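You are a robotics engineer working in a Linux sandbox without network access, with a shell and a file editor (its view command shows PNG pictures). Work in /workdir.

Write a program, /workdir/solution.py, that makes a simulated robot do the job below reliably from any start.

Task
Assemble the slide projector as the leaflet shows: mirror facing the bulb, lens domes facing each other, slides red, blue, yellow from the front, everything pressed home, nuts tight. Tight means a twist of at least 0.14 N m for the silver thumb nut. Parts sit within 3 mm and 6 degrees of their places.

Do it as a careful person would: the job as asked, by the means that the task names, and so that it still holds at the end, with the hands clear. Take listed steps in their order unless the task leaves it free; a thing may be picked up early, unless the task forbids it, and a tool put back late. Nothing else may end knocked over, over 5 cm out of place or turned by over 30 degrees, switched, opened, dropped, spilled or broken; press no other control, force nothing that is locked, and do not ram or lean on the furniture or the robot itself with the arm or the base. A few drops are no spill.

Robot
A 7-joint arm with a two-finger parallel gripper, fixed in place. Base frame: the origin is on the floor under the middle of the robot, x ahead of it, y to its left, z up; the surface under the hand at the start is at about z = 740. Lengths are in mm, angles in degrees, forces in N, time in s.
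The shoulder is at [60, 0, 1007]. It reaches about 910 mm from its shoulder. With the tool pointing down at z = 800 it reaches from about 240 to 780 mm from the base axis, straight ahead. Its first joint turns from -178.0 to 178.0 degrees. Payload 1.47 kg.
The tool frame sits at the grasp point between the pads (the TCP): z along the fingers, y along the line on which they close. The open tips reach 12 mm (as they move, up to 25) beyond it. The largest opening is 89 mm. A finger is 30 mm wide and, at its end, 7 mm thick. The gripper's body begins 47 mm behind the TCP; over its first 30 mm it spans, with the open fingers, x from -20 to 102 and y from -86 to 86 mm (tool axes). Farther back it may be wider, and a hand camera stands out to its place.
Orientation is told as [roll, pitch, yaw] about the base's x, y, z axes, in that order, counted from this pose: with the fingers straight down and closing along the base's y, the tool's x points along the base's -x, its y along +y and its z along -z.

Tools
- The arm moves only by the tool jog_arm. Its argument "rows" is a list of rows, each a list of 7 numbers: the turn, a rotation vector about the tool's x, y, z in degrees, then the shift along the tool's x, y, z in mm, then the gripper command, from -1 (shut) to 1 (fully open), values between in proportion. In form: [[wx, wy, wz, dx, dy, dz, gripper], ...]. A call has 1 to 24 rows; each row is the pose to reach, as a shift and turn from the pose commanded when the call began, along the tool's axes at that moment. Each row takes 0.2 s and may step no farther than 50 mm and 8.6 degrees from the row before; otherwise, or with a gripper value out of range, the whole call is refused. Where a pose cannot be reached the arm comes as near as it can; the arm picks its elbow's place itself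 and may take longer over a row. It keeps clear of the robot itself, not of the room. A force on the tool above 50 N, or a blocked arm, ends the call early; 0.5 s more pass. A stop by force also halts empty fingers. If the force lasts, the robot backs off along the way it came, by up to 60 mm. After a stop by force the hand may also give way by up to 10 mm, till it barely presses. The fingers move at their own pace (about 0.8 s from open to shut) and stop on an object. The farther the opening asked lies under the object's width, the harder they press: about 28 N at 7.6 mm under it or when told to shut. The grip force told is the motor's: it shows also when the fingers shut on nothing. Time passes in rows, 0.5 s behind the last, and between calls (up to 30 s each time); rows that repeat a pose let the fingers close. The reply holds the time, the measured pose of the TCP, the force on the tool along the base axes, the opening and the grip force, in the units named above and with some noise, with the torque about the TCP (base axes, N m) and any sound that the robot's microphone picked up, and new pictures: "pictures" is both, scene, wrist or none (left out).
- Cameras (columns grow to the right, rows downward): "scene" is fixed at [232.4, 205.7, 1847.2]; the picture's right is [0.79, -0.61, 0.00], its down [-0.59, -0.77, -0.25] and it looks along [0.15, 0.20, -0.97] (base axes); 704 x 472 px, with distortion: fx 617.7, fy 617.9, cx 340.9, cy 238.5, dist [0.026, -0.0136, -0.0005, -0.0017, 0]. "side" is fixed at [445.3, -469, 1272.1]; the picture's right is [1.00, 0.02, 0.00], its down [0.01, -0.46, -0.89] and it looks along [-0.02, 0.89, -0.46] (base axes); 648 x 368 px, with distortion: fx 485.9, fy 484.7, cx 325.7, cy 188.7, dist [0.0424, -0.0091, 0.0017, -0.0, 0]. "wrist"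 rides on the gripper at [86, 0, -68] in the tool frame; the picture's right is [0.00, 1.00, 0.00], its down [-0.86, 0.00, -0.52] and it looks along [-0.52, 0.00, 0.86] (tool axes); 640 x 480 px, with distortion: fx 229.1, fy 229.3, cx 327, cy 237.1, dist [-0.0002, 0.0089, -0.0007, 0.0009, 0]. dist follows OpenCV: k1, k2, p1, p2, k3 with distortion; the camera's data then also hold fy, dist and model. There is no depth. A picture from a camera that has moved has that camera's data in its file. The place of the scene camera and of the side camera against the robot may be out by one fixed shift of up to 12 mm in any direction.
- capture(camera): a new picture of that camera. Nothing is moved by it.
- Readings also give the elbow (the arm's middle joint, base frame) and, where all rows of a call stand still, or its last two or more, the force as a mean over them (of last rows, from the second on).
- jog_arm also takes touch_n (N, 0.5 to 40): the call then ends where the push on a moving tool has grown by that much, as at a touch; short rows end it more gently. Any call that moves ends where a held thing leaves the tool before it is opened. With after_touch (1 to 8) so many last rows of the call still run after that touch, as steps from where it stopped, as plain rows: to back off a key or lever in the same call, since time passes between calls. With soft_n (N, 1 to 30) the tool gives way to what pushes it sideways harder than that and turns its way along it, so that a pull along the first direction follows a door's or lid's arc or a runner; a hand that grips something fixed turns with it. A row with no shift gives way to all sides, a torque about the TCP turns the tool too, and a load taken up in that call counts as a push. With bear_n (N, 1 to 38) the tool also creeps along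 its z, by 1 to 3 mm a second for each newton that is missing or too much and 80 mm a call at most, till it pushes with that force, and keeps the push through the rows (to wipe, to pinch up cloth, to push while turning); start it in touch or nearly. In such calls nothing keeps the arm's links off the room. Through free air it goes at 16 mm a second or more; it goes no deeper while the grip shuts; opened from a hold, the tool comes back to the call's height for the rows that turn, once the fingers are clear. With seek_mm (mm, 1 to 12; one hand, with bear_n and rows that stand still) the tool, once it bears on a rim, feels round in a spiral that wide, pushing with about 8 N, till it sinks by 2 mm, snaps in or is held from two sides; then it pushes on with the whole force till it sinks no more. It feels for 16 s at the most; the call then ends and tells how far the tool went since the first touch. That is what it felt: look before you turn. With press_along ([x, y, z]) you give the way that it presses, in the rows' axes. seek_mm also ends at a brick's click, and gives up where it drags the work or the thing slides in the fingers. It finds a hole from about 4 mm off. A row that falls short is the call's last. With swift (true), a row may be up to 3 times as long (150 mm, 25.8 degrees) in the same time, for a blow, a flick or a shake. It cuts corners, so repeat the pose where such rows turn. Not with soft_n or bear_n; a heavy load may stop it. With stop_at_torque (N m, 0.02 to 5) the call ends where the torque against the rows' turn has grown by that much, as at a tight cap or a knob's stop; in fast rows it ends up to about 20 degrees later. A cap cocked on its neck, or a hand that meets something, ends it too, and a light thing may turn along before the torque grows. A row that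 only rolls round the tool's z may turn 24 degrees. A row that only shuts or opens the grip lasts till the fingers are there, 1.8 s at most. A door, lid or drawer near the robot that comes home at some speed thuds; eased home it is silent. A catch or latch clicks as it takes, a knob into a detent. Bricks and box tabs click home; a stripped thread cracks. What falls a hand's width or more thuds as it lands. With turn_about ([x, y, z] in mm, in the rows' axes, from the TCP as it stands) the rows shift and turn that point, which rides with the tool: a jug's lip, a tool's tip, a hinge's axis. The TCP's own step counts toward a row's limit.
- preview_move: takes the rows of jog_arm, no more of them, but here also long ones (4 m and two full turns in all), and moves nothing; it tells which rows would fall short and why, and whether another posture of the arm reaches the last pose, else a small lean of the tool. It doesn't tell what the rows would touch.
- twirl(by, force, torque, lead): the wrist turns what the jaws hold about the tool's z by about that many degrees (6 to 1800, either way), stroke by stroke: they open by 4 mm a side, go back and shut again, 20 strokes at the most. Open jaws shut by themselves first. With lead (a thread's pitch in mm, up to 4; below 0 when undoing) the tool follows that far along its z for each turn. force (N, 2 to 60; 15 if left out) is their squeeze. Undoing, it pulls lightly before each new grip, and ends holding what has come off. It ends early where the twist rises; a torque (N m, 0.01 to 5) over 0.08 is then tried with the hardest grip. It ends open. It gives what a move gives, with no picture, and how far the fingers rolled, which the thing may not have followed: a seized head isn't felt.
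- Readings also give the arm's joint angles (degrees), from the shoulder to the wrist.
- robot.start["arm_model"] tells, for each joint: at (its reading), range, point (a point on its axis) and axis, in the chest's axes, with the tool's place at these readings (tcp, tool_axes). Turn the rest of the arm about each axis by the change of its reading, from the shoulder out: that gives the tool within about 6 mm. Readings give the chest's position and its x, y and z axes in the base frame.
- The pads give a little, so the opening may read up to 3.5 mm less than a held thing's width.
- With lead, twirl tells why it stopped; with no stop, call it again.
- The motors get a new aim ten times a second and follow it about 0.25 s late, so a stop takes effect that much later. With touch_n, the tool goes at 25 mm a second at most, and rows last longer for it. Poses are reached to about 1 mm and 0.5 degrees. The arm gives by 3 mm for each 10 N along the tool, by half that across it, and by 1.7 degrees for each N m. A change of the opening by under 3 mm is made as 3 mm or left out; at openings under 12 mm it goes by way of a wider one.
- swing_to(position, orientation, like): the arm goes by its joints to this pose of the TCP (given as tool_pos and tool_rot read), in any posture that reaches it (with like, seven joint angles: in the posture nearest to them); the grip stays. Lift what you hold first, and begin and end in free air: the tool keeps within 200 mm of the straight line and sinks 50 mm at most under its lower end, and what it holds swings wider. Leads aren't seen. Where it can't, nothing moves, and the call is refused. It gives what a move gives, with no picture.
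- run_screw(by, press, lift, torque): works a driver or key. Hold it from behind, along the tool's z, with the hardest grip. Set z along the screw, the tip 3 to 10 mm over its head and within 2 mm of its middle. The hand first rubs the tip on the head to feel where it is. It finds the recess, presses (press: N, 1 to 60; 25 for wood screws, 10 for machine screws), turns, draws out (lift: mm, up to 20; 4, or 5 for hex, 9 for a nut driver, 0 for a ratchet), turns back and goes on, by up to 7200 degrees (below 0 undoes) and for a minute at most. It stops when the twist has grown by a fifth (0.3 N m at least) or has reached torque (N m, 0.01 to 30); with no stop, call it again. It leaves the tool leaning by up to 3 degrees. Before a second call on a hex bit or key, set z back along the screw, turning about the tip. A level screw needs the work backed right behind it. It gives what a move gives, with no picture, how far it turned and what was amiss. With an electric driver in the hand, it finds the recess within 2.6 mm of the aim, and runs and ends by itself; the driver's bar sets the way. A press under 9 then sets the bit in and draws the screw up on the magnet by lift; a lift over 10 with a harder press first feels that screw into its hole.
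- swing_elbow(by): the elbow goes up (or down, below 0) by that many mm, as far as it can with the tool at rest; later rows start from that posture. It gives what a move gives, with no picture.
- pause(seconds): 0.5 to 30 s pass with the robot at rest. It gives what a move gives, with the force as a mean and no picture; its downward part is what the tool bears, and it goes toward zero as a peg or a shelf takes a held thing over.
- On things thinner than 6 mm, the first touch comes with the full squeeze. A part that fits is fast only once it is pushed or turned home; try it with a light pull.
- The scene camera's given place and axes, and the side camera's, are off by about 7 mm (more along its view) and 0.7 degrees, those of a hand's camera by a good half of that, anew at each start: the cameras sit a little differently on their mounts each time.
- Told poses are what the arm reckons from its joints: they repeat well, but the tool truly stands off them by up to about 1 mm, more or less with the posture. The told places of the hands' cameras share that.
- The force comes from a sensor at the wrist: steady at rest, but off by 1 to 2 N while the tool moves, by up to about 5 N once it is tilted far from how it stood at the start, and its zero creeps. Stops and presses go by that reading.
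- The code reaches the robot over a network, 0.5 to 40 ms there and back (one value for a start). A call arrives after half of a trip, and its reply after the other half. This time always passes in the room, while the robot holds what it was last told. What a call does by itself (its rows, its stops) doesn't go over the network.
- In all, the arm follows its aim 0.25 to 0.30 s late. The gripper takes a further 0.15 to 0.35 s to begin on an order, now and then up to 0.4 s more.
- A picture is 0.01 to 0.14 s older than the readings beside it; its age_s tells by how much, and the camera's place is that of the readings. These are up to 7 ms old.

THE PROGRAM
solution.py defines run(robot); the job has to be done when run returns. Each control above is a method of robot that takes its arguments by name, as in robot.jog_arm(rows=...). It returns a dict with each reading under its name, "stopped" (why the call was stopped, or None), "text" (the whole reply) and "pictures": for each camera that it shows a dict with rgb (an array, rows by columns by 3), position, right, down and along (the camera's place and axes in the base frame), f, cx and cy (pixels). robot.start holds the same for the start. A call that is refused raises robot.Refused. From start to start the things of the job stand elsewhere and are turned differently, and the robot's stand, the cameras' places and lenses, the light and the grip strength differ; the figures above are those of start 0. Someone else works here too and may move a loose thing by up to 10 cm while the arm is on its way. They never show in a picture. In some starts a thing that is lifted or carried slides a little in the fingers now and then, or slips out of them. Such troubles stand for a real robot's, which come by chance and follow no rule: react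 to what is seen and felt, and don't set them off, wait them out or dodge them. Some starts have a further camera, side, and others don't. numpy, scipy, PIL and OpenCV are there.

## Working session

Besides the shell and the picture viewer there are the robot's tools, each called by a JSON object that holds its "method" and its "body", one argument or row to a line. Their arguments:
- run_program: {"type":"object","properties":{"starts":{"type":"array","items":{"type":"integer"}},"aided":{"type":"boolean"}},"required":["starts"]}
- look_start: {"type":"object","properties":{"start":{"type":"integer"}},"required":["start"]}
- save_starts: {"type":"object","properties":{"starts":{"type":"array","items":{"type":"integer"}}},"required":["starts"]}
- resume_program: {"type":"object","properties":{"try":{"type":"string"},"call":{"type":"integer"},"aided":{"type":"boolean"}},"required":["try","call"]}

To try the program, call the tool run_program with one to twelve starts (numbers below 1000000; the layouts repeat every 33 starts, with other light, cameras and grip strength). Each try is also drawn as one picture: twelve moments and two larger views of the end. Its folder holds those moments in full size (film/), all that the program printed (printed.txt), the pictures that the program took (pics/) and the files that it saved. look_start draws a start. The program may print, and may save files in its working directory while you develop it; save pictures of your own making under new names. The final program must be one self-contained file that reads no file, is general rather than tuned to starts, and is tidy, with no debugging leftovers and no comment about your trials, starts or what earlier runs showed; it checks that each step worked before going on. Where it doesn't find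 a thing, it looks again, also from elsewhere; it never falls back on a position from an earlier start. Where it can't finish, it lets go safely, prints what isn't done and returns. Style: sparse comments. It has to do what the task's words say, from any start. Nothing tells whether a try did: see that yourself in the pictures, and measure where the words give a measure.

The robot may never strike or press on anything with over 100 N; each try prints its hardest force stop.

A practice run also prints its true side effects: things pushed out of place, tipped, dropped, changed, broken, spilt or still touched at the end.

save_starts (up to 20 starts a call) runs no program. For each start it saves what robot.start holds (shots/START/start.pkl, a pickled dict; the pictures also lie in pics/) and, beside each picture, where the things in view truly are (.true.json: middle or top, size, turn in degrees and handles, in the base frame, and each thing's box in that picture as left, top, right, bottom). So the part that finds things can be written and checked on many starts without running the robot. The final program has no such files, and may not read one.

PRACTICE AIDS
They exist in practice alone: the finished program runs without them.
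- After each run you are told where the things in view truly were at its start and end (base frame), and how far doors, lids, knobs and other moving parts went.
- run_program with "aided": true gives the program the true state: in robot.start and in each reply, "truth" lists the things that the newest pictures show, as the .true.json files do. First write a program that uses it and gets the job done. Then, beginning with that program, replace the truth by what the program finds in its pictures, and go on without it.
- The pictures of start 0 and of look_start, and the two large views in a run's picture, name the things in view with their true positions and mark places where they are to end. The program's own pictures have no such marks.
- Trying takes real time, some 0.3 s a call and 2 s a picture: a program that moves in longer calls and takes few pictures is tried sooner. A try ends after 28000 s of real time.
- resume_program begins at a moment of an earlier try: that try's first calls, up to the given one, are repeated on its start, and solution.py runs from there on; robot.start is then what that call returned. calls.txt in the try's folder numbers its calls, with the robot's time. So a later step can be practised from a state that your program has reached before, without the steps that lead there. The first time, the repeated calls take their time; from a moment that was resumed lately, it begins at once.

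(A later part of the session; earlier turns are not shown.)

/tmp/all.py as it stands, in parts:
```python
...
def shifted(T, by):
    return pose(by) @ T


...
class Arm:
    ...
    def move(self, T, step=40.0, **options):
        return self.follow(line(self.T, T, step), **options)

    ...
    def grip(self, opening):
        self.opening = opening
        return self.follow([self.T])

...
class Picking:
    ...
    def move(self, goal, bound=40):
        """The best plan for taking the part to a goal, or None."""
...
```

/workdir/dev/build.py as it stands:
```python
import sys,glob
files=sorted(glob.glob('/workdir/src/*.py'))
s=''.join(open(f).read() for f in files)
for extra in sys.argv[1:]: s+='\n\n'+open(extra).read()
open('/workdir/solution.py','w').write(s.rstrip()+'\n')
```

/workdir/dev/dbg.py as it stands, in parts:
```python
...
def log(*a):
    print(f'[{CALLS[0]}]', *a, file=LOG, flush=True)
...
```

View /tmp/o.png

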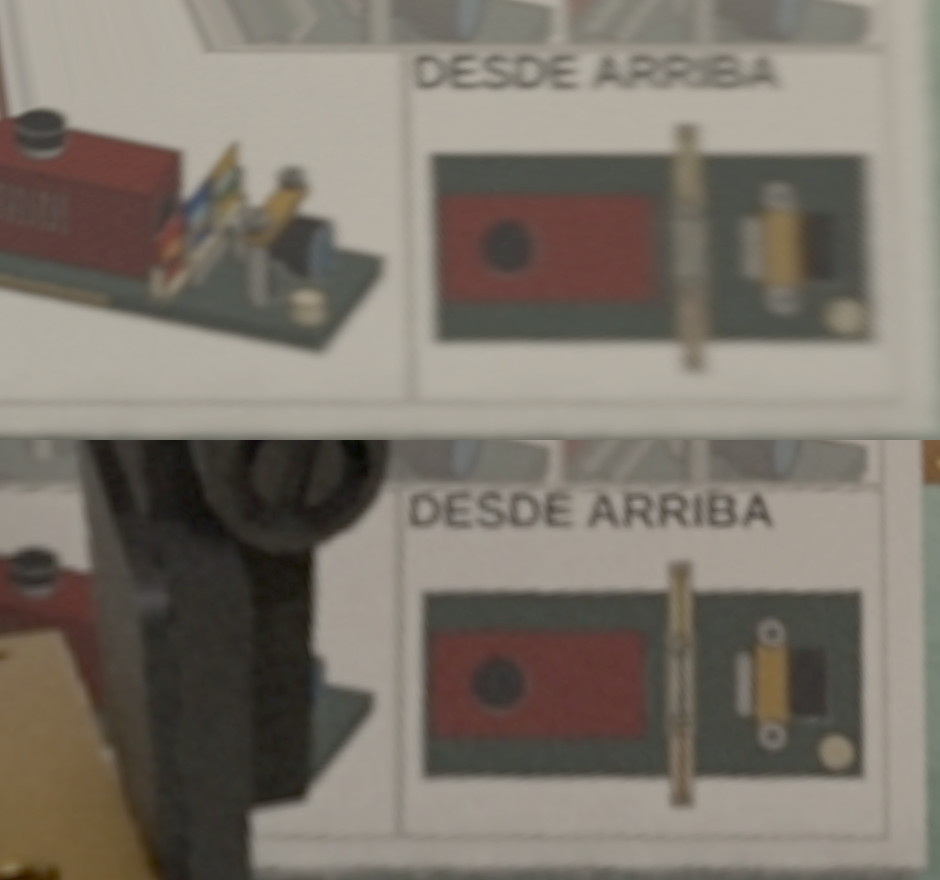

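{"method": "run_program", "body": {
  "starts": [132,133,134,135,136,137,138,139,140,141,142,151]
}}

```text
start 132: the program ran to its end; ended at 1052 s after 415 calls; force stops 0; side effects: none; picture: runs/034_start132/film.png
truly, at the start (base frame, mm): projector bed middle [444.0, 421.0, 788.0], turned -34.0 degrees; black-framed mirror middle [134.0, 636.0, 779.0], turned -45.0 degrees; condenser lens middle [101.0, 670.0, 779.0], turned -45.0 degrees; condenser lens middle [172.0, 599.0, 779.0], turned -45.0 degrees; green heat filter middle [205.0, 566.0, 779.0], turned -45.0 degrees; red lamp house middle [217.0, 828.0, 795.0], turned 143.0 degrees; cream slide carrier middle [691.0, 278.0, 770.0], turned -42.0 degrees; red glass slide middle [591.0, 189.0, 774.0], turned -44.0 degrees; blue glass slide middle [620.0, 161.0, 774.0], turned -44.0 degrees; yellow glass slide middle [562.0, 217.0, 774.0], turned -44.0 degrees; black lens barrel middle [785.0, 251.0, 774.0], turned -44.0 degrees; brass strap middle [690.0, 205.0, 761.0], turned -44.0 degrees; projector bulb middle [238.0, 532.0, 780.0], turned -45.0 degrees; black chimney cowl middle [65.0, 702.0, 756.0], turned 67.0 degrees; cream tilt knob middle [751.0, 106.0, 758.0], turned 89.0 degrees; silver thumb nut middle [663.0, 113.0, 755.0], turned -44.0 degrees
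truly, at the end (base frame, mm): projector bed middle [444.0, 421.0, 788.0], turned -35.0 degrees; black-framed mirror middle [330.0, 500.0, 796.0], turned -35.0 degrees; condenser lens middle [390.0, 458.0, 796.0], turned -35.0 degrees; condenser lens middle [431.0, 430.0, 796.0], turned 145.0 degrees; green heat filter middle [410.0, 444.0, 796.0], turned 145.0 degrees; red lamp house middle [381.0, 463.0, 808.0], turned -34.0 degrees; cream slide carrier middle [467.0, 405.0, 781.0], turned -35.0 degrees; red glass slide middle [435.0, 357.0, 802.0], turned -35.0 degrees; blue glass slide middle [467.0, 405.0, 802.0], turned -35.0 degrees; yellow glass slide middle [500.0, 453.0, 802.0], turned -35.0 degrees; black lens barrel middle [528.0, 363.0, 795.0], turned -35.0 degrees; brass strap middle [522.0, 367.0, 821.0], turned -34.0 degrees; projector bulb middle [358.0, 480.0, 797.0], turned -80.0 degrees; black chimney cowl middle [358.0, 479.0, 856.0], turned -55.0 degrees; cream tilt knob middle [532.0, 301.0, 773.0], turned 50.0 degrees; silver thumb nut middle [543.0, 398.0, 831.0], turned -38.0 degrees
The projector is assembled.

start 133: the program ran to its end; ended at 1007 s after 387 calls; force stops 0; side effects: none; picture: runs/034_start133/film.png
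truly, at the start (base frame, mm): projector bed middle [346.0, 476.0, 788.0], turned 61.0 degrees; black-framed mirror middle [57.0, 642.0, 779.0], turned -47.0 degrees; condenser lens middle [25.0, 676.0, 779.0], turned -47.0 degrees; condenser lens middle [93.0, 603.0, 779.0], turned -47.0 degrees; green heat filter middle [125.0, 569.0, 779.0], turned -47.0 degrees; red lamp house middle [109.0, 818.0, 796.0], turned -67.0 degrees; cream slide carrier middle [587.0, 329.0, 770.0], turned -48.0 degrees; red glass slide middle [511.0, 212.0, 774.0], turned -48.0 degrees; blue glass slide middle [538.0, 182.0, 774.0], turned -48.0 degrees; yellow glass slide middle [484.0, 241.0, 774.0], turned -48.0 degrees; black lens barrel middle [771.0, 358.0, 764.0], turned 177.0 degrees; brass strap middle [611.0, 222.0, 761.0], turned -48.0 degrees; projector bulb middle [157.0, 535.0, 780.0], turned -47.0 degrees; black chimney cowl middle [126.0, 486.0, 756.0], turned 161.0 degrees; cream tilt knob middle [795.0, 223.0, 758.0], turned 106.0 degrees; silver thumb nut middle [578.0, 131.0, 755.0], turned -48.0 degrees
truly, at the end (base frame, mm): projector bed middle [346.0, 476.0, 788.0], turned 61.0 degrees; black-framed mirror middle [278.0, 355.0, 796.0], turned 61.0 degrees; condenser lens middle [314.0, 419.0, 796.0], turned 61.0 degrees; condenser lens middle [338.0, 462.0, 796.0], turned -119.0 degrees; green heat filter middle [326.0, 440.0, 796.0], turned -119.0 degrees; red lamp house middle [309.0, 409.0, 808.0], turned 61.0 degrees; cream slide carrier middle [359.0, 500.0, 781.0], turned 61.0 degrees; red glass slide middle [410.0, 472.0, 802.0], turned -119.0 degrees; blue glass slide middle [359.0, 500.0, 802.0], turned -119.0 degrees; yellow glass slide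 middle [308.0, 528.0, 802.0], turned 61.0 degrees; black lens barrel middle [396.0, 565.0, 795.0], turned 61.0 degrees; brass strap middle [393.0, 558.0, 821.0], turned -119.0 degrees; projector bulb middle [295.0, 385.0, 797.0], turned -68.0 degrees; black chimney cowl middle [295.0, 384.0, 856.0], turned 54.0 degrees; cream tilt knob middle [457.0, 574.0, 773.0], turned 128.0 degrees; silver thumb nut middle [360.0, 576.0, 831.0], turned 23.0 degrees
The projector is assembled.

start 134: the program ran to its end; ended at 1086 s after 423 calls; force stops 0; side effects: none; picture: runs/034_start134/film.png
truly, at the start (base frame, mm): projector bed middle [556.0, 467.0, 788.0], turned 165.0 degrees; black-framed mirror middle [231.0, 671.0, 779.0], turned -46.0 degrees; condenser lens middle [199.0, 705.0, 779.0], turned -46.0 degrees; condenser lens middle [268.0, 633.0, 779.0], turned -46.0 degrees; green heat filter middle [300.0, 599.0, 779.0], turned -46.0 degrees; red lamp house middle [266.0, 808.0, 797.0], turned 43.0 degrees; cream slide carrier middle [714.0, 311.0, 770.0], turned -45.0 degrees; red glass slide middle [643.0, 191.0, 774.0], turned -45.0 degrees; blue glass slide middle [672.0, 163.0, 774.0], turned -45.0 degrees; yellow glass slide middle [615.0, 219.0, 774.0], turned -45.0 degrees; black lens barrel middle [858.0, 328.0, 765.0], turned -42.0 degrees; brass strap middle [742.0, 205.0, 761.0], turned -45.0 degrees; projector bulb middle [333.0, 565.0, 780.0], turned -46.0 degrees; black chimney cowl middle [370.0, 604.0, 759.0], turned 51.0 degrees; cream tilt knob middle [829.0, 97.0, 754.0], turned -161.0 degrees; silver thumb nut middle [730.0, 119.0, 755.0], turned 62.0 degrees
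truly, at the end (base frame, mm): projector bed middle [555.0, 464.0, 788.0], turned 166.0 degrees; black-framed mirror middle [690.0, 430.0, 796.0], turned 166.0 degrees; condenser lens middle [619.0, 448.0, 796.0], turned 166.0 degrees; condenser lens middle [571.0, 460.0, 796.0], turned -14.0 degrees; green heat filter middle [595.0, 455.0, 796.0], turned 166.0 degrees; red lamp house middle [628.0, 445.0, 808.0], turned 166.0 degrees; cream slide carrier middle [528.0, 471.0, 781.0], turned -14.0 degrees; red glass slide middle [542.0, 527.0, 802.0], turned -14.0 degrees; blue glass slide middle [529.0, 471.0, 802.0], turned -14.0 degrees; yellow glass slide middle [514.0, 414.0, 802.0], turned -14.0 degrees; black lens barrel middle [457.0, 489.0, 796.0], turned 166.0 degrees; brass strap middle [464.0, 488.0, 821.0], turned -14.0 degrees; projector bulb middle [656.0, 439.0, 797.0], turned -105.0 degrees; black chimney cowl middle [655.0, 439.0, 856.0], turned -58.0 degrees; cream tilt knob middle [431.0, 546.0, 773.0], turned -136.0 degrees; silver thumb nut middle [455.0, 451.0, 831.0], turned 72.0 degrees
The projector is assembled.

start 135: the program ran to its end; ended at 963 s after 378 calls; force stops 0; side effects: none; picture: runs/034_start135/film.png
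truly, at the start (base frame, mm): projector bed middle [402.0, 419.0, 788.0], turned 75.0 degrees; black-framed mirror middle [37.0, 642.0, 779.0], turned -55.0 degrees; condenser lens middle [10.0, 680.0, 779.0], turned -55.0 degrees; condenser lens middle [68.0, 599.0, 779.0], turned -55.0 degrees; green heat filter middle [96.0, 561.0, 779.0], turned -55.0 degrees; red lamp house middle [193.0, 746.0, 797.0], turned 5.0 degrees; cream slide carrier middle [601.0, 304.0, 770.0], turned -50.0 degrees; red glass slide middle [521.0, 191.0, 774.0], turned -50.0 degrees; blue glass slide middle [546.0, 160.0, 774.0], turned -50.0 degrees; yellow glass slide middle [495.0, 221.0, 774.0], turned -50.0 degrees; black lens barrel middle [683.0, 283.0, 774.0], turned 47.0 degrees; brass strap middle [620.0, 196.0, 761.0], turned -50.0 degrees; projector bulb middle [123.0, 522.0, 780.0], turned -55.0 degrees; black chimney cowl middle [307.0, 640.0, 757.0], turned -15.0 degrees; cream tilt knob middle [723.0, 132.0, 758.0], turned -121.0 degrees; silver thumb nut middle [567.0, 104.0, 755.0], turned 116.0 degrees
truly, at the end (base frame, mm): projector bed middle [402.0, 419.0, 788.0], turned 75.0 degrees; black-framed mirror middle [366.0, 285.0, 796.0], turned 75.0 degrees; condenser lens middle [384.0, 355.0, 796.0], turned 75.0 degrees; condenser lens middle [397.0, 404.0, 796.0], turned -105.0 degrees; green heat filter middle [392.0, 380.0, 796.0], turned -105.0 degrees; red lamp house middle [383.0, 346.0, 808.0], turned 75.0 degrees; cream slide carrier middle [409.0, 447.0, 781.0], turned 75.0 degrees; red glass slide middle [464.0, 432.0, 802.0], turned -105.0 degrees; blue glass slide middle [408.0, 447.0, 802.0], turned -105.0 degrees; yellow glass slide middle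 [352.0, 462.0, 802.0], turned -105.0 degrees; black lens barrel middle [427.0, 518.0, 796.0], turned 75.0 degrees; brass strap middle [425.0, 510.0, 821.0], turned -105.0 degrees; projector bulb middle [375.0, 319.0, 797.0], turned -90.0 degrees; black chimney cowl middle [376.0, 319.0, 856.0], turned -10.0 degrees; cream tilt knob middle [485.0, 542.0, 773.0], turned -109.0 degrees; silver thumb nut middle [390.0, 520.0, 831.0], turned 154.0 degrees
The projector is assembled.

start 136: the program ran to its end; ended at 1031 s after 394 calls; force stops 0; side effects: none; picture: runs/034_start136/film.png
truly, at the start (base frame, mm): projector bed middle [330.0, 321.0, 788.0], turned 122.0 degrees; black-framed mirror middle [29.0, 561.0, 779.0], turned -37.0 degrees; condenser lens middle [-9.0, 589.0, 779.0], turned -37.0 degrees; condenser lens middle [71.0, 529.0, 779.0], turned -37.0 degrees; green heat filter middle [108.0, 501.0, 779.0], turned -37.0 degrees; red lamp house middle [125.0, 716.0, 797.0], turned -126.0 degrees; cream slide carrier middle [591.0, 209.0, 770.0], turned 141.0 degrees; red glass slide middle [456.0, 76.0, 774.0], turned -44.0 degrees; blue glass slide middle [485.0, 48.0, 774.0], turned -44.0 degrees; yellow glass slide middle [428.0, 104.0, 774.0], turned -44.0 degrees; black lens barrel middle [694.0, 301.0, 765.0], turned 179.0 degrees; brass strap middle [555.0, 92.0, 761.0], turned -44.0 degrees; projector bulb middle [146.0, 472.0, 780.0], turned -37.0 degrees; black chimney cowl middle [211.0, 548.0, 759.0], turned 140.0 degrees; cream tilt knob middle [704.0, 42.0, 749.0], turned -13.0 degrees; silver thumb nut middle [529.0, -1.0, 755.0], turned -44.0 degrees
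truly, at the end (base frame, mm): projector bed middle [330.0, 321.0, 788.0], turned 122.0 degrees; black-framed mirror middle [403.0, 202.0, 796.0], turned 122.0 degrees; condenser lens middle [365.0, 265.0, 796.0], turned 122.0 degrees; condenser lens middle [338.0, 308.0, 796.0], turned -58.0 degrees; green heat filter middle [351.0, 286.0, 796.0], turned -58.0 degrees; red lamp house middle [369.0, 256.0, 808.0], turned 122.0 degrees; cream slide carrier middle [315.0, 345.0, 781.0], turned -58.0 degrees; red glass slide middle [364.0, 376.0, 802.0], turned -58.0 degrees; blue glass slide middle [315.0, 346.0, 802.0], turned -58.0 degrees; yellow glass slide middle [266.0, 315.0, 802.0], turned -58.0 degrees; black lens barrel middle [276.0, 407.0, 795.0], turned 122.0 degrees; brass strap middle [280.0, 402.0, 821.0], turned -58.0 degrees; projector bulb middle [385.0, 233.0, 797.0], turned -105.0 degrees; black chimney cowl middle [384.0, 232.0, 856.0], turned 157.0 degrees; cream tilt knob middle [297.0, 466.0, 773.0], turned 107.0 degrees; silver thumb nut middle [249.0, 381.0, 831.0], turned -21.0 degrees
The projector is assembled.

start 137: the program ran to its end; ended at 1255 s after 491 calls; force stops 0; side effects: none; picture: runs/034_start137/film.png
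truly, at the start (base frame, mm): projector bed middle [401.0, 438.0, 788.0], turned 49.0 degrees; black-framed mirror middle [138.0, 574.0, 779.0], turned -21.0 degrees; condenser lens middle [94.0, 591.0, 779.0], turned -21.0 degrees; condenser lens middle [188.0, 555.0, 779.0], turned -21.0 degrees; green heat filter middle [231.0, 538.0, 779.0], turned -21.0 degrees; red lamp house middle [186.0, 687.0, 797.0], turned -108.0 degrees; cream slide carrier middle [607.0, 291.0, 770.0], turned -42.0 degrees; red glass slide middle [543.0, 167.0, 774.0], turned -42.0 degrees; blue glass slide middle [573.0, 141.0, 774.0], turned -42.0 degrees; yellow glass slide middle [514.0, 194.0, 774.0], turned -42.0 degrees; black lens barrel middle [708.0, 291.0, 774.0], turned 17.0 degrees; brass strap middle [641.0, 187.0, 761.0], turned -42.0 degrees; projector bulb middle [275.0, 521.0, 780.0], turned -21.0 degrees; black chimney cowl middle [276.0, 613.0, 759.0], turned 152.0 degrees; cream tilt knob middle [751.0, 111.0, 755.0], turned -84.0 degrees; silver thumb nut middle [618.0, 93.0, 755.0], turned -42.0 degrees
truly, at the end (base frame, mm): projector bed middle [401.0, 438.0, 788.0], turned 49.0 degrees; black-framed mirror middle [310.0, 333.0, 796.0], turned 49.0 degrees; condenser lens middle [358.0, 388.0, 796.0], turned 49.0 degrees; condenser lens middle [391.0, 426.0, 796.0], turned -131.0 degrees; green heat filter middle [374.0, 407.0, 796.0], turned -131.0 degrees; red lamp house middle [351.0, 380.0, 808.0], turned 49.0 degrees; cream slide carrier middle [420.0, 459.0, 781.0], turned 49.0 degrees; red glass slide middle [463.0, 421.0, 802.0], turned -131.0 degrees; blue glass slide middle [420.0, 458.0, 802.0], turned 49.0 degrees; yellow glass slide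 middle [376.0, 497.0, 802.0], turned 49.0 degrees; black lens barrel middle [469.0, 515.0, 795.0], turned 49.0 degrees; brass strap middle [462.0, 509.0, 821.0], turned 49.0 degrees; projector bulb middle [333.0, 359.0, 797.0], turned -83.0 degrees; black chimney cowl middle [332.0, 359.0, 856.0], turned 113.0 degrees; cream tilt knob middle [530.0, 511.0, 773.0], turned 44.0 degrees; silver thumb nut middle [435.0, 533.0, 831.0], turned 17.0 degrees
The projector is assembled.

start 138: the program ran to its end; ended at 1163 s after 454 calls; force stops 0; side effects: none; picture: runs/034_start138/film.png
truly, at the start (base frame, mm): projector bed middle [414.0, 267.0, 788.0], turned 57.0 degrees; black-framed mirror middle [38.0, 464.0, 779.0], turned -45.0 degrees; condenser lens middle [4.0, 497.0, 779.0], turned -45.0 degrees; condenser lens middle [76.0, 427.0, 779.0], turned -45.0 degrees; green heat filter middle [109.0, 394.0, 779.0], turned -45.0 degrees; red lamp house middle [179.0, 620.0, 797.0], turned -108.0 degrees; cream slide carrier middle [564.0, 170.0, 770.0], turned -45.0 degrees; red glass slide middle [494.0, 49.0, 774.0], turned -45.0 degrees; blue glass slide middle [522.0, 21.0, 774.0], turned -45.0 degrees; yellow glass slide middle [466.0, 77.0, 774.0], turned -45.0 degrees; black lens barrel middle [649.0, 157.0, 774.0], turned 112.0 degrees; brass strap middle [593.0, 64.0, 761.0], turned -45.0 degrees; projector bulb middle [260.0, 368.0, 752.0], turned -2.0 degrees; black chimney cowl middle [189.0, 471.0, 759.0], turned -153.0 degrees; cream tilt knob middle [758.0, 29.0, 749.0], turned 148.0 degrees; silver thumb nut middle [565.0, -28.0, 755.0], turned -45.0 degrees
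truly, at the end (base frame, mm): projector bed middle [414.0, 267.0, 788.0], turned 57.0 degrees; black-framed mirror middle [339.0, 150.0, 796.0], turned 57.0 degrees; condenser lens middle [378.0, 212.0, 796.0], turned 57.0 degrees; condenser lens middle [405.0, 254.0, 796.0], turned -123.0 degrees; green heat filter middle [392.0, 233.0, 796.0], turned -123.0 degrees; red lamp house middle [372.0, 203.0, 808.0], turned 57.0 degrees; cream slide carrier middle [429.0, 291.0, 781.0], turned 57.0 degrees; red glass slide middle [478.0, 260.0, 802.0], turned -123.0 degrees; blue glass slide middle [429.0, 291.0, 802.0], turned -123.0 degrees; yellow glass slide middle [380.0, 323.0, 802.0], turned -123.0 degrees; black lens barrel middle [469.0, 353.0, 795.0], turned 57.0 degrees; brass strap middle [466.0, 345.0, 821.0], turned -123.0 degrees; projector bulb middle [358.0, 180.0, 797.0], turned 88.0 degrees; black chimney cowl middle [357.0, 179.0, 856.0], turned 179.0 degrees; cream tilt knob middle [531.0, 358.0, 773.0], turned -156.0 degrees; silver thumb nut middle [434.0, 366.0, 831.0], turned 18.0 degrees
The projector is assembled.

start 139: the program ran to its end; ended at 1110 s after 445 calls; force stops 0; side effects: none; picture: runs/034_start139/film.png
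truly, at the start (base frame, mm): projector bed middle [501.0, 416.0, 788.0], turned 107.0 degrees; black-framed mirror middle [173.0, 654.0, 779.0], turned -48.0 degrees; condenser lens middle [142.0, 689.0, 779.0], turned -48.0 degrees; condenser lens middle [208.0, 615.0, 779.0], turned -48.0 degrees; green heat filter middle [240.0, 579.0, 779.0], turned -48.0 degrees; red lamp house middle [375.0, 780.0, 796.0], turned 55.0 degrees; cream slide carrier middle [714.0, 311.0, 770.0], turned -45.0 degrees; red glass slide middle [643.0, 191.0, 774.0], turned -45.0 degrees; blue glass slide middle [672.0, 163.0, 774.0], turned -45.0 degrees; yellow glass slide middle [615.0, 219.0, 774.0], turned -45.0 degrees; black lens barrel middle [852.0, 319.0, 770.0], turned 42.0 degrees; brass strap middle [742.0, 205.0, 761.0], turned -45.0 degrees; projector bulb middle [271.0, 544.0, 780.0], turned -48.0 degrees; black chimney cowl middle [332.0, 635.0, 759.0], turned -33.0 degrees; cream tilt knob middle [866.0, 131.0, 749.0], turned -42.0 degrees; silver thumb nut middle [714.0, 113.0, 755.0], turned -45.0 degrees
truly, at the end (base frame, mm): projector bed middle [501.0, 416.0, 788.0], turned 107.0 degrees; black-framed mirror middle [542.0, 283.0, 796.0], turned 107.0 degrees; condenser lens middle [521.0, 352.0, 796.0], turned 107.0 degrees; condenser lens middle [506.0, 401.0, 796.0], turned -73.0 degrees; green heat filter middle [513.0, 377.0, 796.0], turned -72.0 degrees; red lamp house middle [524.0, 343.0, 808.0], turned 107.0 degrees; cream slide carrier middle [493.0, 443.0, 781.0], turned -73.0 degrees; red glass slide middle [549.0, 460.0, 802.0], turned -73.0 degrees; blue glass slide middle [493.0, 443.0, 802.0], turned -73.0 degrees; yellow glass slide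 middle [438.0, 426.0, 802.0], turned -73.0 degrees; black lens barrel middle [472.0, 513.0, 796.0], turned 107.0 degrees; brass strap middle [474.0, 506.0, 821.0], turned -73.0 degrees; projector bulb middle [532.0, 317.0, 797.0], turned -100.0 degrees; black chimney cowl middle [532.0, 316.0, 856.0], turned -25.0 degrees; cream tilt knob middle [507.0, 564.0, 773.0], turned -22.0 degrees; silver thumb nut middle [438.0, 495.0, 831.0], turned 20.0 degrees
The projector is assembled.

start 140: the program ran to its end; ended at 1101 s after 415 calls; force stops 0; side effects: none; picture: runs/034_start140/film.png
truly, at the start (base frame, mm): projector bed middle [504.0, 417.0, 788.0], turned -116.0 degrees; black-framed mirror middle [126.0, 596.0, 779.0], turned -44.0 degrees; condenser lens middle [93.0, 628.0, 779.0], turned -44.0 degrees; condenser lens middle [164.0, 559.0, 779.0], turned -44.0 degrees; green heat filter middle [198.0, 526.0, 779.0], turned -44.0 degrees; red lamp house middle [267.0, 757.0, 797.0], turned -138.0 degrees; cream slide carrier middle [767.0, 354.0, 761.0], turned 54.0 degrees; red glass slide middle [573.0, 191.0, 774.0], turned -45.0 degrees; blue glass slide middle [601.0, 163.0, 774.0], turned -45.0 degrees; yellow glass slide middle [544.0, 219.0, 774.0], turned -45.0 degrees; black lens barrel middle [768.0, 248.0, 774.0], turned -46.0 degrees; brass strap middle [672.0, 205.0, 761.0], turned -45.0 degrees; projector bulb middle [232.0, 493.0, 780.0], turned -44.0 degrees; black chimney cowl middle [382.0, 624.0, 759.0], turned -4.0 degrees; cream tilt knob middle [653.0, 50.0, 758.0], turned -137.0 degrees; silver thumb nut middle [643.0, 113.0, 755.0], turned -45.0 degrees
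truly, at the end (base frame, mm): projector bed middle [504.0, 417.0, 788.0], turned -116.0 degrees; black-framed mirror middle [565.0, 541.0, 796.0], turned -116.0 degrees; condenser lens middle [533.0, 476.0, 796.0], turned -116.0 degrees; condenser lens middle [511.0, 431.0, 796.0], turned 64.0 degrees; green heat filter middle [522.0, 454.0, 796.0], turned -116.0 degrees; red lamp house middle [536.0, 485.0, 808.0], turned -116.0 degrees; cream slide carrier middle [492.0, 392.0, 781.0], turned 64.0 degrees; red glass slide middle [439.0, 417.0, 802.0], turned -116.0 degrees; blue glass slide middle [492.0, 392.0, 802.0], turned -116.0 degrees; yellow glass slide middle [544.0, 366.0, 802.0], turned -116.0 degrees; black lens barrel middle [459.0, 325.0, 795.0], turned -116.0 degrees; brass strap middle [462.0, 332.0, 821.0], turned -116.0 degrees; projector bulb middle [550.0, 510.0, 797.0], turned -133.0 degrees; black chimney cowl middle [549.0, 510.0, 856.0], turned -26.0 degrees; cream tilt knob middle [398.0, 313.0, 773.0], turned -133.0 degrees; silver thumb nut middle [496.0, 316.0, 831.0], turned 3.0 degrees
The projector is assembled.

start 141: the program ran to its end; ended at 1026 s after 396 calls; force stops 0; side effects: none; picture: runs/034_start141/film.png
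truly, at the start (base frame, mm): projector bed middle [314.0, 470.0, 788.0], turned 65.0 degrees; black-framed mirror middle [6.0, 612.0, 779.0], turned -43.0 degrees; condenser lens middle [-29.0, 644.0, 779.0], turned -43.0 degrees; condenser lens middle [45.0, 576.0, 779.0], turned -43.0 degrees; green heat filter middle [79.0, 544.0, 779.0], turned -43.0 degrees; red lamp house middle [87.0, 787.0, 795.0], turned -143.0 degrees; cream slide carrier middle [526.0, 284.0, 770.0], turned 141.0 degrees; red glass slide middle [438.0, 192.0, 774.0], turned -42.0 degrees; blue glass slide middle [468.0, 165.0, 774.0], turned -42.0 degrees; yellow glass slide middle [408.0, 219.0, 774.0], turned -42.0 degrees; black lens barrel middle [630.0, 258.0, 774.0], turned -43.0 degrees; brass strap middle [536.0, 211.0, 761.0], turned -42.0 degrees; projector bulb middle [114.0, 513.0, 780.0], turned -43.0 degrees; black chimney cowl middle [192.0, 722.0, 759.0], turned 107.0 degrees; cream tilt knob middle [385.0, 244.0, 754.0], turned -140.0 degrees; silver thumb nut middle [512.0, 118.0, 755.0], turned -42.0 degrees
truly, at the end (base frame, mm): projector bed middle [314.0, 470.0, 788.0], turned 65.0 degrees; black-framed mirror middle [256.0, 344.0, 796.0], turned 65.0 degrees; condenser lens middle [286.0, 410.0, 796.0], turned 65.0 degrees; condenser lens middle [307.0, 456.0, 796.0], turned -115.0 degrees; green heat filter middle [297.0, 433.0, 796.0], turned -115.0 degrees; red lamp house middle [281.0, 401.0, 808.0], turned 65.0 degrees; cream slide carrier middle [326.0, 496.0, 781.0], turned -115.0 degrees; red glass slide middle [378.0, 471.0, 802.0], turned -115.0 degrees; blue glass slide middle [326.0, 495.0, 802.0], turned -115.0 degrees; yellow glass slide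 middle [273.0, 520.0, 802.0], turned 66.0 degrees; black lens barrel middle [357.0, 563.0, 795.0], turned 65.0 degrees; brass strap middle [354.0, 555.0, 821.0], turned -115.0 degrees; projector bulb middle [270.0, 376.0, 797.0], turned -70.0 degrees; black chimney cowl middle [270.0, 375.0, 856.0], turned 130.0 degrees; cream tilt knob middle [417.0, 577.0, 773.0], turned -131.0 degrees; silver thumb nut middle [320.0, 571.0, 831.0], turned 43.0 degrees
The projector is assembled.

start 142: the program ran to its end; ended at 986 s after 386 calls; force stops 0; side effects: none; picture: runs/034_start142/film.png
truly, at the start (base frame, mm): projector bed middle [483.0, 406.0, 788.0], turned 165.0 degrees; black-framed mirror middle [161.0, 607.0, 779.0], turned -36.0 degrees; condenser lens middle [123.0, 635.0, 779.0], turned -36.0 degrees; condenser lens middle [204.0, 575.0, 779.0], turned -36.0 degrees; green heat filter middle [241.0, 548.0, 779.0], turned -36.0 degrees; red lamp house middle [210.0, 765.0, 797.0], turned 135.0 degrees; cream slide carrier middle [675.0, 276.0, 770.0], turned -43.0 degrees; red glass slide middle [609.0, 153.0, 774.0], turned -43.0 degrees; blue glass slide middle [638.0, 126.0, 774.0], turned -43.0 degrees; yellow glass slide middle [579.0, 180.0, 774.0], turned -43.0 degrees; black lens barrel middle [853.0, 256.0, 770.0], turned 82.0 degrees; brass strap middle [707.0, 171.0, 761.0], turned -43.0 degrees; projector bulb middle [279.0, 520.0, 780.0], turned -36.0 degrees; black chimney cowl middle [313.0, 672.0, 759.0], turned -173.0 degrees; cream tilt knob middle [805.0, 111.0, 758.0], turned -148.0 degrees; silver thumb nut middle [681.0, 61.0, 755.0], turned 96.0 degrees
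truly, at the end (base frame, mm): projector bed middle [483.0, 406.0, 788.0], turned 165.0 degrees; black-framed mirror middle [617.0, 370.0, 796.0], turned 165.0 degrees; condenser lens middle [547.0, 389.0, 796.0], turned 165.0 degrees; condenser lens middle [499.0, 402.0, 796.0], turned -15.0 degrees; green heat filter middle [523.0, 395.0, 796.0], turned 165.0 degrees; red lamp house middle [556.0, 385.0, 808.0], turned 165.0 degrees; cream slide carrier middle [457.0, 413.0, 781.0], turned -15.0 degrees; red glass slide middle [472.0, 469.0, 802.0], turned -15.0 degrees; blue glass slide middle [457.0, 413.0, 802.0], turned -15.0 degrees; yellow glass slide middle [441.0, 357.0, 802.0], turned -15.0 degrees; black lens barrel middle [385.0, 432.0, 795.0], turned 165.0 degrees; brass strap middle [393.0, 430.0, 821.0], turned -15.0 degrees; projector bulb middle [584.0, 379.0, 797.0], turned -106.0 degrees; black chimney cowl middle [583.0, 378.0, 856.0], turned 62.0 degrees; cream tilt knob middle [361.0, 489.0, 773.0], turned -109.0 degrees; silver thumb nut middle [383.0, 394.0, 831.0], turned 45.0 degrees
The projector is assembled.

start 151: the program ran to its end; ended at 952 s after 377 calls; force stops 0; side effects: none; picture: runs/034_start151/film.png
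truly, at the start (base frame, mm): projector bed middle [486.0, 307.0, 788.0], turned -135.0 degrees; black-framed mirror middle [111.0, 519.0, 779.0], turned -33.0 degrees; condenser lens middle [72.0, 545.0, 779.0], turned -33.0 degrees; condenser lens middle [156.0, 491.0, 779.0], turned -33.0 degrees; green heat filter middle [195.0, 466.0, 779.0], turned -33.0 degrees; red lamp house middle [224.0, 662.0, 797.0], turned 178.0 degrees; cream slide carrier middle [608.0, 205.0, 770.0], turned -45.0 degrees; red glass slide middle [537.0, 85.0, 774.0], turned -45.0 degrees; blue glass slide middle [566.0, 57.0, 774.0], turned -45.0 degrees; yellow glass slide middle [509.0, 113.0, 774.0], turned -45.0 degrees; black lens barrel middle [836.0, 176.0, 765.0], turned -116.0 degrees; brass strap middle [636.0, 99.0, 761.0], turned -45.0 degrees; projector bulb middle [215.0, 421.0, 761.0], turned -71.0 degrees; black chimney cowl middle [296.0, 530.0, 759.0], turned -171.0 degrees; cream tilt knob middle [765.0, 89.0, 758.0], turned 105.0 degrees; silver thumb nut middle [608.0, 7.0, 755.0], turned -45.0 degrees
truly, at the end (base frame, mm): projector bed middle [494.0, 260.0, 793.0], turned -121.0 degrees; black-framed mirror middle [111.0, 519.0, 779.0], turned -33.0 degrees; condenser lens middle [72.0, 545.0, 779.0], turned -33.0 degrees; condenser lens middle [156.0, 491.0, 779.0], turned -33.0 degrees; green heat filter middle [195.0, 466.0, 779.0], turned -33.0 degrees; red lamp house middle [224.0, 662.0, 797.0], turned 178.0 degrees; cream slide carrier middle [608.0, 205.0, 770.0], turned -45.0 degrees; red glass slide middle [538.0, 84.0, 774.0], turned -45.0 degrees; blue glass slide middle [566.0, 56.0, 774.0], turned -45.0 degrees; yellow glass slide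 middle [510.0, 113.0, 774.0], turned -45.0 degrees; black lens barrel middle [836.0, 176.0, 765.0], turned -116.0 degrees; brass strap middle [637.0, 99.0, 761.0], turned -45.0 degrees; projector bulb middle [548.0, 350.0, 800.0], turned -86.0 degrees; black chimney cowl middle [296.0, 530.0, 759.0], turned -171.0 degrees; cream tilt knob middle [766.0, 89.0, 758.0], turned 105.0 degrees; silver thumb nut middle [609.0, 7.0, 755.0], turned -45.0 degrees
Stopped: bulb: stopped in row 10: the held thing left the tool; the commanded pose is now the measured one
Not done: bulb, knob, mirror, lens 1, lens 2, filter, house, cowl, barrel, strap, nut 1, nut 2, carrier, red slide, blue slide, yellow slide
```

```bash
cd /workdir; sed -n '/== bulb/,$p' runs/034_start151/log.txt | sed -E 's/ +/ /g' | uniq | grep -v -E "travel|sag" | cut -c1-150 | head -120
```

```text
[21] == bulb
[21] take bulb 6.9 12 32 [0, 0]
[23] spot bulb [ 0.54 -0.47 -0.02 0.09 0.06 -0.9 ] [1.69 0.29]
[27] down [ 0.06 -0.35 0.21 0.1 0.28 -0.03] [-0.2 -0.1 0.1]
[28] grip 12 12.4 27.3 [ 0.1 0.4 -0.1] [ 0.11 -0.43 0.31 -0.2 -0.12 -0.03]
[29] aside bulb [385. 416.4 751.7] None
[31] in hand [ 0.86 0.15 -0.12 -0.18 1.93 0.76] 0.36
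[41] remeasure bed [-0.61 0.06 -0.01] 0.33
[41] find bulb [2.23 0.41] [385.57 444.88 751.67] [-1. -0. 0.]
[47] find close bulb [2.42 0.4 ] [385.7 444.73 751.65] [-1. 0. 0.]
[47] spot bulb [ 0.1 -0.08 -0.04 0.04 0. -0.04] [2.39 0.37]
[47] take bulb 10.4 23.4 43.4 [30, 60]
[49] spot bulb [ 0.26 -1.25 0.02 0.05 0. -0.39] [2.07 0.48]
[53] down [ 0.03 0.24 -0.07 0.18 0.11 -0.21] [0.1 0.1 0.3]
[54] grip 23.4 23.9 25.5 [ 0. 0.5 -0.2] [ 0.03 0.24 -0.07 -0.17 0.01 0.05]
[58] in hand [-1.72 0.03 1.34 -0.01 9.97 0.05] 0.5
[58] aim [ 0.74 -1.09 -0. ] 0.32 181
[62] depth [-0.01 0.31 9.3 ] [0.1 0.3 1.6]
[63] depth [0.19 1.51 8.8 ] [-1.2 -0.3 8.1]
[64] >> None ['the tool went since the first touch: [2.4, -11.9, -6.8]']
[64] depth [ 2.79 -10.39 2.1 ] [ 0.2 -0.2 0.3]
[67] in hand [-0.35 0.05 0.07 -0.03 0.01 0.05] 0.51
[67] aim [-0.05 -0.06 0. ] 0.22 227
[71] depth [0.49 0.6 8.59] [0. 0.2 1. ]
[72] depth [0.89 1. 8.49] [-0.6 -0.2 7.7]
[73] >> None ['the tool went since the first touch: [2.8, -11.3, -6.7]']
[73] depth [ 3.29 -10.4 1.89] [ 0.7 -2.2 0.8]
[79] remeasure bed [-0.31 0.63 0.01] 0.36
[82] in hand [-0.05 0.03 0.31 -0.03 -0.16 0.03] 0.55
[82] aim [-0.03 0.49 0. ] 0.23 231
[86] depth [0.47 0.09 8.21] [-0.1 0.1 0.5]
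[87] depth [-0.23 1.39 7.71] [-0.8 -0.3 7.7]
[88] >> stopped in row 6: it sank and bears again, or is held from two sides; the commanded pose is now the measured one ['the tool went since the fir
[88] depth [ 0.27 4.09 -1.79] [-0.4 -1.6 2.3]
[89] pressed [ 0.27 3.89 -2.39] [-3. -4.6 14.5]
[98] press 10 [1.4 1.03 0.66] [-1.5 -1.1 10.7] 0
[99] press 18 [1.2 0.93 0.56] [-1.5 -1.1 18.5] 0
[100] press 25 [1.2 0.83 0.36] [-0.7 -0.3 25. ] 0
[101] >> None ['heard: snap']
[101] press 32 [ 0. 0.33 -0.44] [-4.4 -2.5 31.7] 0
[102] press off [-0.2 0.13 -0.44] [ 1.5 1.8 24.8]
[103] press off [-0.2 0.23 -0.44] [ 4.6 4.4 13.8]
[104] press off [-2.1 -1.87 -0.54] [1.8 2.2 4.8]
[106] verify [1.4 1.07 0.24] [ 1.84 -0.65 0. ] 0.48
[111] remeasure bed [-0.09 -0.57 0. ] 0.36
[115] verify [ 1.46 0.12 -0.34] [-0.8 -2.03 0. ] 0.59
[115] TROUBLE it does not sit in its place
[122] remeasure bed [ 0.16 0.17 -0.01] 0.34
[127] remeasure bed [0.32 0.56 0.01] 0.31
[127] find bulb [0.35 0.57] [560.69 380.26 797.68] [-0.03 -0. 1. ]
[133] find close bulb [0.52 0.58] [558.84 378.51 796.19] [0.06 0. 1. ]
[133] spot bulb [ 0.13 0. 0.03 0.06 -0.07 -0.05] [0.51 0.55]
[133] take bulb 2.6 23.4 43.4 [3, 0]
[135] spot bulb [ 1.51 0.5 0.01 -0.3 -0.29 1.14] [0.35 0.37]
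[139] down [ 0.02 -0.65 0.53 -0.07 -0.24 -0.07] [0.5 0.4 0. ]
[140] grip 23.4 23.9 25.8 [-0.7 0.8 0. ] [-0.13 -1.09 -0.56 0.12 0.26 -0.17]
[143] in hand [ 0.24 0.06 0.26 -0.13 -1.58 -0. ] 0.14
[143] aim [ 1.14 1.89 -0.01] 0.1 513
[148] remeasure bed [-0.02 0.92 -0. ] 0.02
[148] remeasure bed [ 0.18 0.99 -0. ] 0.02
[149] >> stopped in row 11: the held thing left the tool; the commanded pose is now the measured one []
[149] TROUBLE stopped in row 11: the held thing left the tool; the commanded pose is now the measured one
[156] remeasure bed [-0.34 -0.86 -0.01] 0.04
[156] remeasure bed [ 7.61 -31.18 0.06] 0.34
[161] remeasure bed [0.14 0.46 0. ] 0.34
[161] find bulb [0.31 0.59] [553.71 361.66 797.71] [-0.02 0.02 1. ]
[167] find close bulb [0.44 0.61] [552.43 363.34 796.44] [-0. -0.09 1. ]
[167] spot bulb [-0.05 -0.01 -0.01 0. 0.09 0.45] [0.48 0.58]
[167] take bulb 2.6 23.4 43.4 [5, 0]
[169] spot bulb [ 0.32 -0.32 -0.01 -0.12 -0.19 -0.67] [0.38 0.32]
[169] spot bulb [-0.24 3.62 -0.01 -0.13 -0.21 -0.82] [0.38 0.33]
[173] remeasure bed [-0.06 0.12 0. ] 0.34
[173] find bulb [0.29 0.6 ] [552.94 362.35 797.67] [-0.03 -0.01 1. ]
[179] find close bulb [0.42 0.62] [552.3 363.16 797.34] [ 0. -0.08 1. ]
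[179] spot bulb [-0.01 -0.08 0.03 0.03 0. -0.01] [0.44 0.61]
[179] take bulb 2.6 23.4 43.4 [5, 0]
[181] spot bulb [ 1.11 0.03 -0.01 -0.37 -0.44 -1.58] [0.33 0.35]
[181] spot bulb [ 4.91 0.69 -0.01 -0.3 -0.36 -1.21] [0.33 0.35]
[185] remeasure bed [ 0.17 0.03 -0.01] 0.33
[185] find bulb [0.29 0.61] [553.62 360.78 797.67] [-0. 0.04 1. ]
[191] find close bulb [0.45 0.62] [552.44 363.4 796.94] [0.04 0.09 1. ]
[191] spot bulb [-0.02 0.04 0.01 -0.17 0.13 0.78] [0.44 0.59]
[191] take bulb 2.6 23.4 43.4 [5, 0]
[193] spot bulb [ 0.04 0. -0.01 -0.08 -0.05 -0.09] [0.19 0.34]
[193] spot bulb [ 3.13 2.29 -0.02 -0.12 0.03 0.33] [0.19 0.34]
[198] remeasure bed [ 0.01 0.12 -0.04] 0.34
[198] find bulb [0.39 0.65] [552.45 363.33 796.97] [0.04 0.08 1. ]
[204] find close bulb [0.5 0.62] [552.29 363.38 796.96] [0.03 0.08 1. ]
[204] spot bulb [-0.12 0.05 -0.01 0.05 0.15 0.71] [0.51 0.58]
[204] take bulb 2.6 23.4 43.4 [5, 0]
[206] spot bulb [ 0.34 -0.16 -0.01 -0.07 -0.05 -0.17] [0.15 0.33]
[206] spot bulb [ 3.5 2.21 -0.01 -0.02 0.01 0.1 ] [0.15 0.34]
[210] remeasure bed [-0.18 -0.12 -0.01] 0.35
[210] find bulb [0.35 0.59] [552.01 361.06 797.48] [ 0.03 -0.01 1. ]
[216] find close bulb [0.48 0.63] [554.47 360.02 796.91] [ 0.02 -0.1 0.99]
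[216] spot bulb [ 0.08 0.04 0.01 -0.11 0.08 -0.83] [0.52 0.6 ]
[216] take bulb 2.6 23.4 43.4 [6, 0]
[218] spot bulb [-0.17 -0.18 -0. 0.03 -0.04 0.26] [0.22 0.37]
[218] spot bulb [ 2.79 2.27 -0.01 -0.07 0.05 -0.46] [0.22 0.37]
[222] remeasure bed [ 0.18 0.24 -0.04] 0.34
[222] find bulb [0.32 0.6 ] [553.37 362.12 797.39] [-0.03 0.01 1. ]
[228] find close bulb [0.48 0.61] [552.41 363.2 796.51] [-0.04 -0.07 1. ]
[228] spot bulb [-0.03 0. -0. 0.07 0.13 0.53] [0.52 0.57]
[228] take bulb 2.6 23.4 43.4 [4, 0]
[230] spot bulb [ 0.47 -0.28 -0.01 -0.32 -0.37 -1.25] [0.27 0.34]
[230] spot bulb [-1.55 3.02 -0. -0.39 -0.46 -1.73] [0.27 0.34]
[235] remeasure bed [ 0.04 -0.22 -0.05] 0.33
[235] find bulb [0.36 0.61] [553.51 361.49 797.36] [-0.02 0.02 1. ]
[241] find close bulb [0.44 0.62] [554.6 359.95 797.11] [-0.05 0.1 0.99]
[241] spot bulb [ 0.07 -0. 0.02 -0.16 0.1 -1.17] [0.44 0.59]
[241] take bulb 2.6 23.4 43.4 [6, 0]
[243] spot bulb [-0.01 -0.2 -0.01 0.05 -0.05 0.46] [0.26 0.34]
[243] spot bulb [ 3.6 1.35 -0.02 0.05 0.04 0.05] [0.27 0.34]
[243] TROUBLE it could not be picked up
[249] remeasure bed [-0.25 -0.46 0.02] 0.34
[255] remeasure bed [ 0.24 0.33 -0.05] 0.34
[255] find bulb [0.28 0.59] [553.35 361.82 797.37] [-0.03 0.01 1. ]
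[261] find close bulb [0.48 0.61] [554.52 359.99 796.75] [ 0.03 -0.1 0.99]
[261] spot bulb [ 0.1 -0.01 -0.01 -0.17 0.09 -1.15] [0.49 0.58]
[261] take bulb 2.6 23.4 43.4 [6, 0]
```

View /workdir/runs/034_start151/film.png

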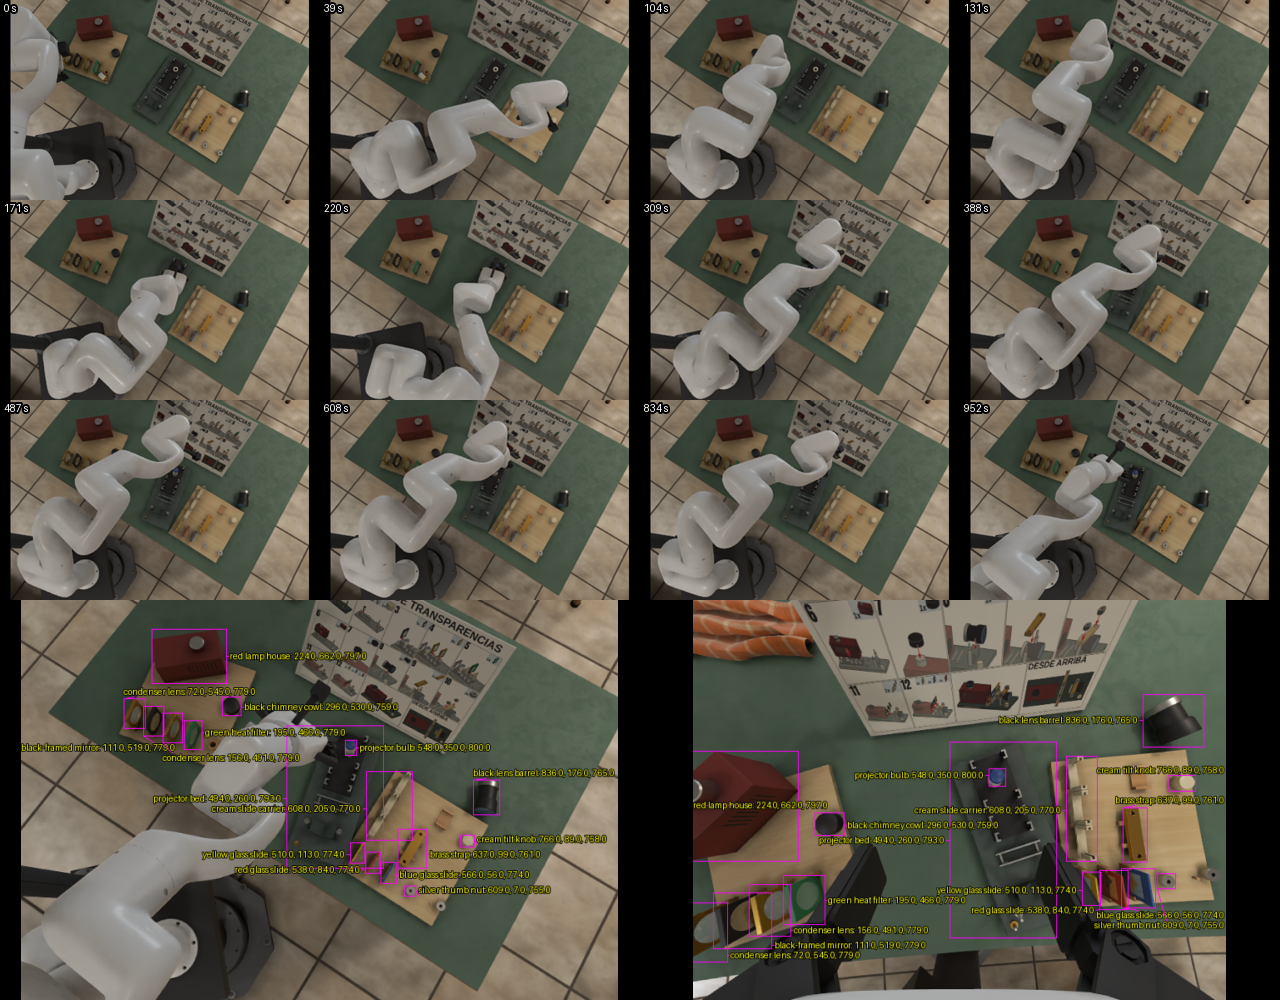

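```bash
cd /workdir && cat > /tmp/t.py <<'E'
import glob,re,numpy as np,collections
np.set_printoptions(precision=2,suppress=True,linewidth=170)
D=collections.defaultdict(list);F=collections.defaultdict(list)
for f in sorted(glob.glob('/workdir/runs/0[23][0-9]_start*/log.txt')):
    if f.split('/')[3][:3] not in ('023','029','033','034'): continue
    for sec in open(f).read().split('== ')[1:]:
        L=sec.split('\n')
        for l in L:
            if '] verify' in l:
                n=[float(x) for x in re.findall(r'-?\d+\.\d*',l)]
                if len(n)==7: D[L[0]].append([np.hypot(*n[:2]),abs(n[2]),np.hypot(*n[3:5]),abs(n[5]),-n[6]])
            if '] depth' in l: F[L[0]].append(float(re.findall(r'-?\d+\.\d*',l)[-1]))
for k,v in D.items(): print('%-13s'%k,len(v),'med',np.median(v,0),'max',np.max(v,0),'minF',min(F[k]))
E
python3 /tmp/t.py; cat > /tmp/res.py <<'E'
def run(robot):
    arm = Arm(robot); arm.opening = 13.4
    print(arm.force, arm.width)
    T = arm.T
    print(arm.move(shifted(T, 12 * Z), step=3, touch_n=5), (arm.T - T)[:3, 3], arm.force)
    for h in (1, 2, 3, 5, 8, 12):
        arm.move(shifted(T, h * Z)); print(h, (arm.T - T)[:3, 3], arm.force)
    arm.move(T); arm.grip(50)
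E
python3 dev/build.py dev/dbg.py /tmp/res.py
```

```text
bulb          45 med [ 0.62  0.15  1.09  0.01 -0.56] max [ 3.04  1.06  2.64  0.03 -0.34] minF -0.6
knob          38 med [ 0.4   0.07  0.72  0.   -0.48] max [ 4.54  0.78  1.37  0.02 -0.4 ] minF -1.6
mirror        37 med [ 0.57  0.2   0.33  0.16 -0.46] max [ 1.09  0.61  0.68  0.89 -0.37] minF -1.5
lens 1        38 med [ 0.78  0.14  0.85  0.13 -0.67] max [ 1.43  0.5   2.83  0.49 -0.55] minF -1.5
lens 2        40 med [ 0.7   0.2   0.59  0.12 -0.65] max [ 1.68  0.77  3.11  0.43 -0.54] minF -1.6
filter        37 med [ 0.67  0.15  0.94  0.11 -0.68] max [ 1.47  0.72  2.4   0.55 -0.54] minF -0.5
house         37 med [ 0.48  0.22  0.16  0.13 -0.74] max [ 1.19  0.8   0.42  0.4  -0.51] minF -3.4
cowl          37 med [ 0.63  0.46  0.33  0.   -0.6 ] max [ 1.67  1.02  1.02  0.01 -0.49] minF -1.3
barrel        37 med [ 0.56  0.26  0.24  0.18 -0.5 ] max [ 1.59  1.12  0.83  0.77 -0.4 ] minF -2.4
strap         37 med [ 0.42  0.62  0.29  0.17 -0.76] max [ 1.19  1.19  0.98  0.47 -0.65] minF -1.8
nut 1         37 med [ 0.23  0.2   0.37  0.   -0.63] max [ 0.9   0.53  1.34  0.   -0.42] minF -1.5
nut 2         37 med [ 0.33  0.16  0.36  0.   -0.65] max [ 1.81  0.56  1.39  0.   -0.43] minF -1.0
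carrier       38 med [ 0.35  0.27  0.2   0.1  -0.59] max [ 3.07  1.2   0.52  0.39 -0.44] minF -0.8
red slide     36 med [ 0.5   0.08  0.39  0.17 -0.76] max [ 1.51  0.21  1.47  0.83 -0.65] minF -0.8
blue slide    36 med [ 0.45  0.07  0.43  0.2  -0.71] max [ 1.05  0.2   1.52  0.61 -0.54] minF -1.3
yellow slide  36 med [ 0.53  0.1   0.32  0.23 -0.74] max [ 1.6   0.22  1.89  0.5  -0.6 ] minF -1.0
```

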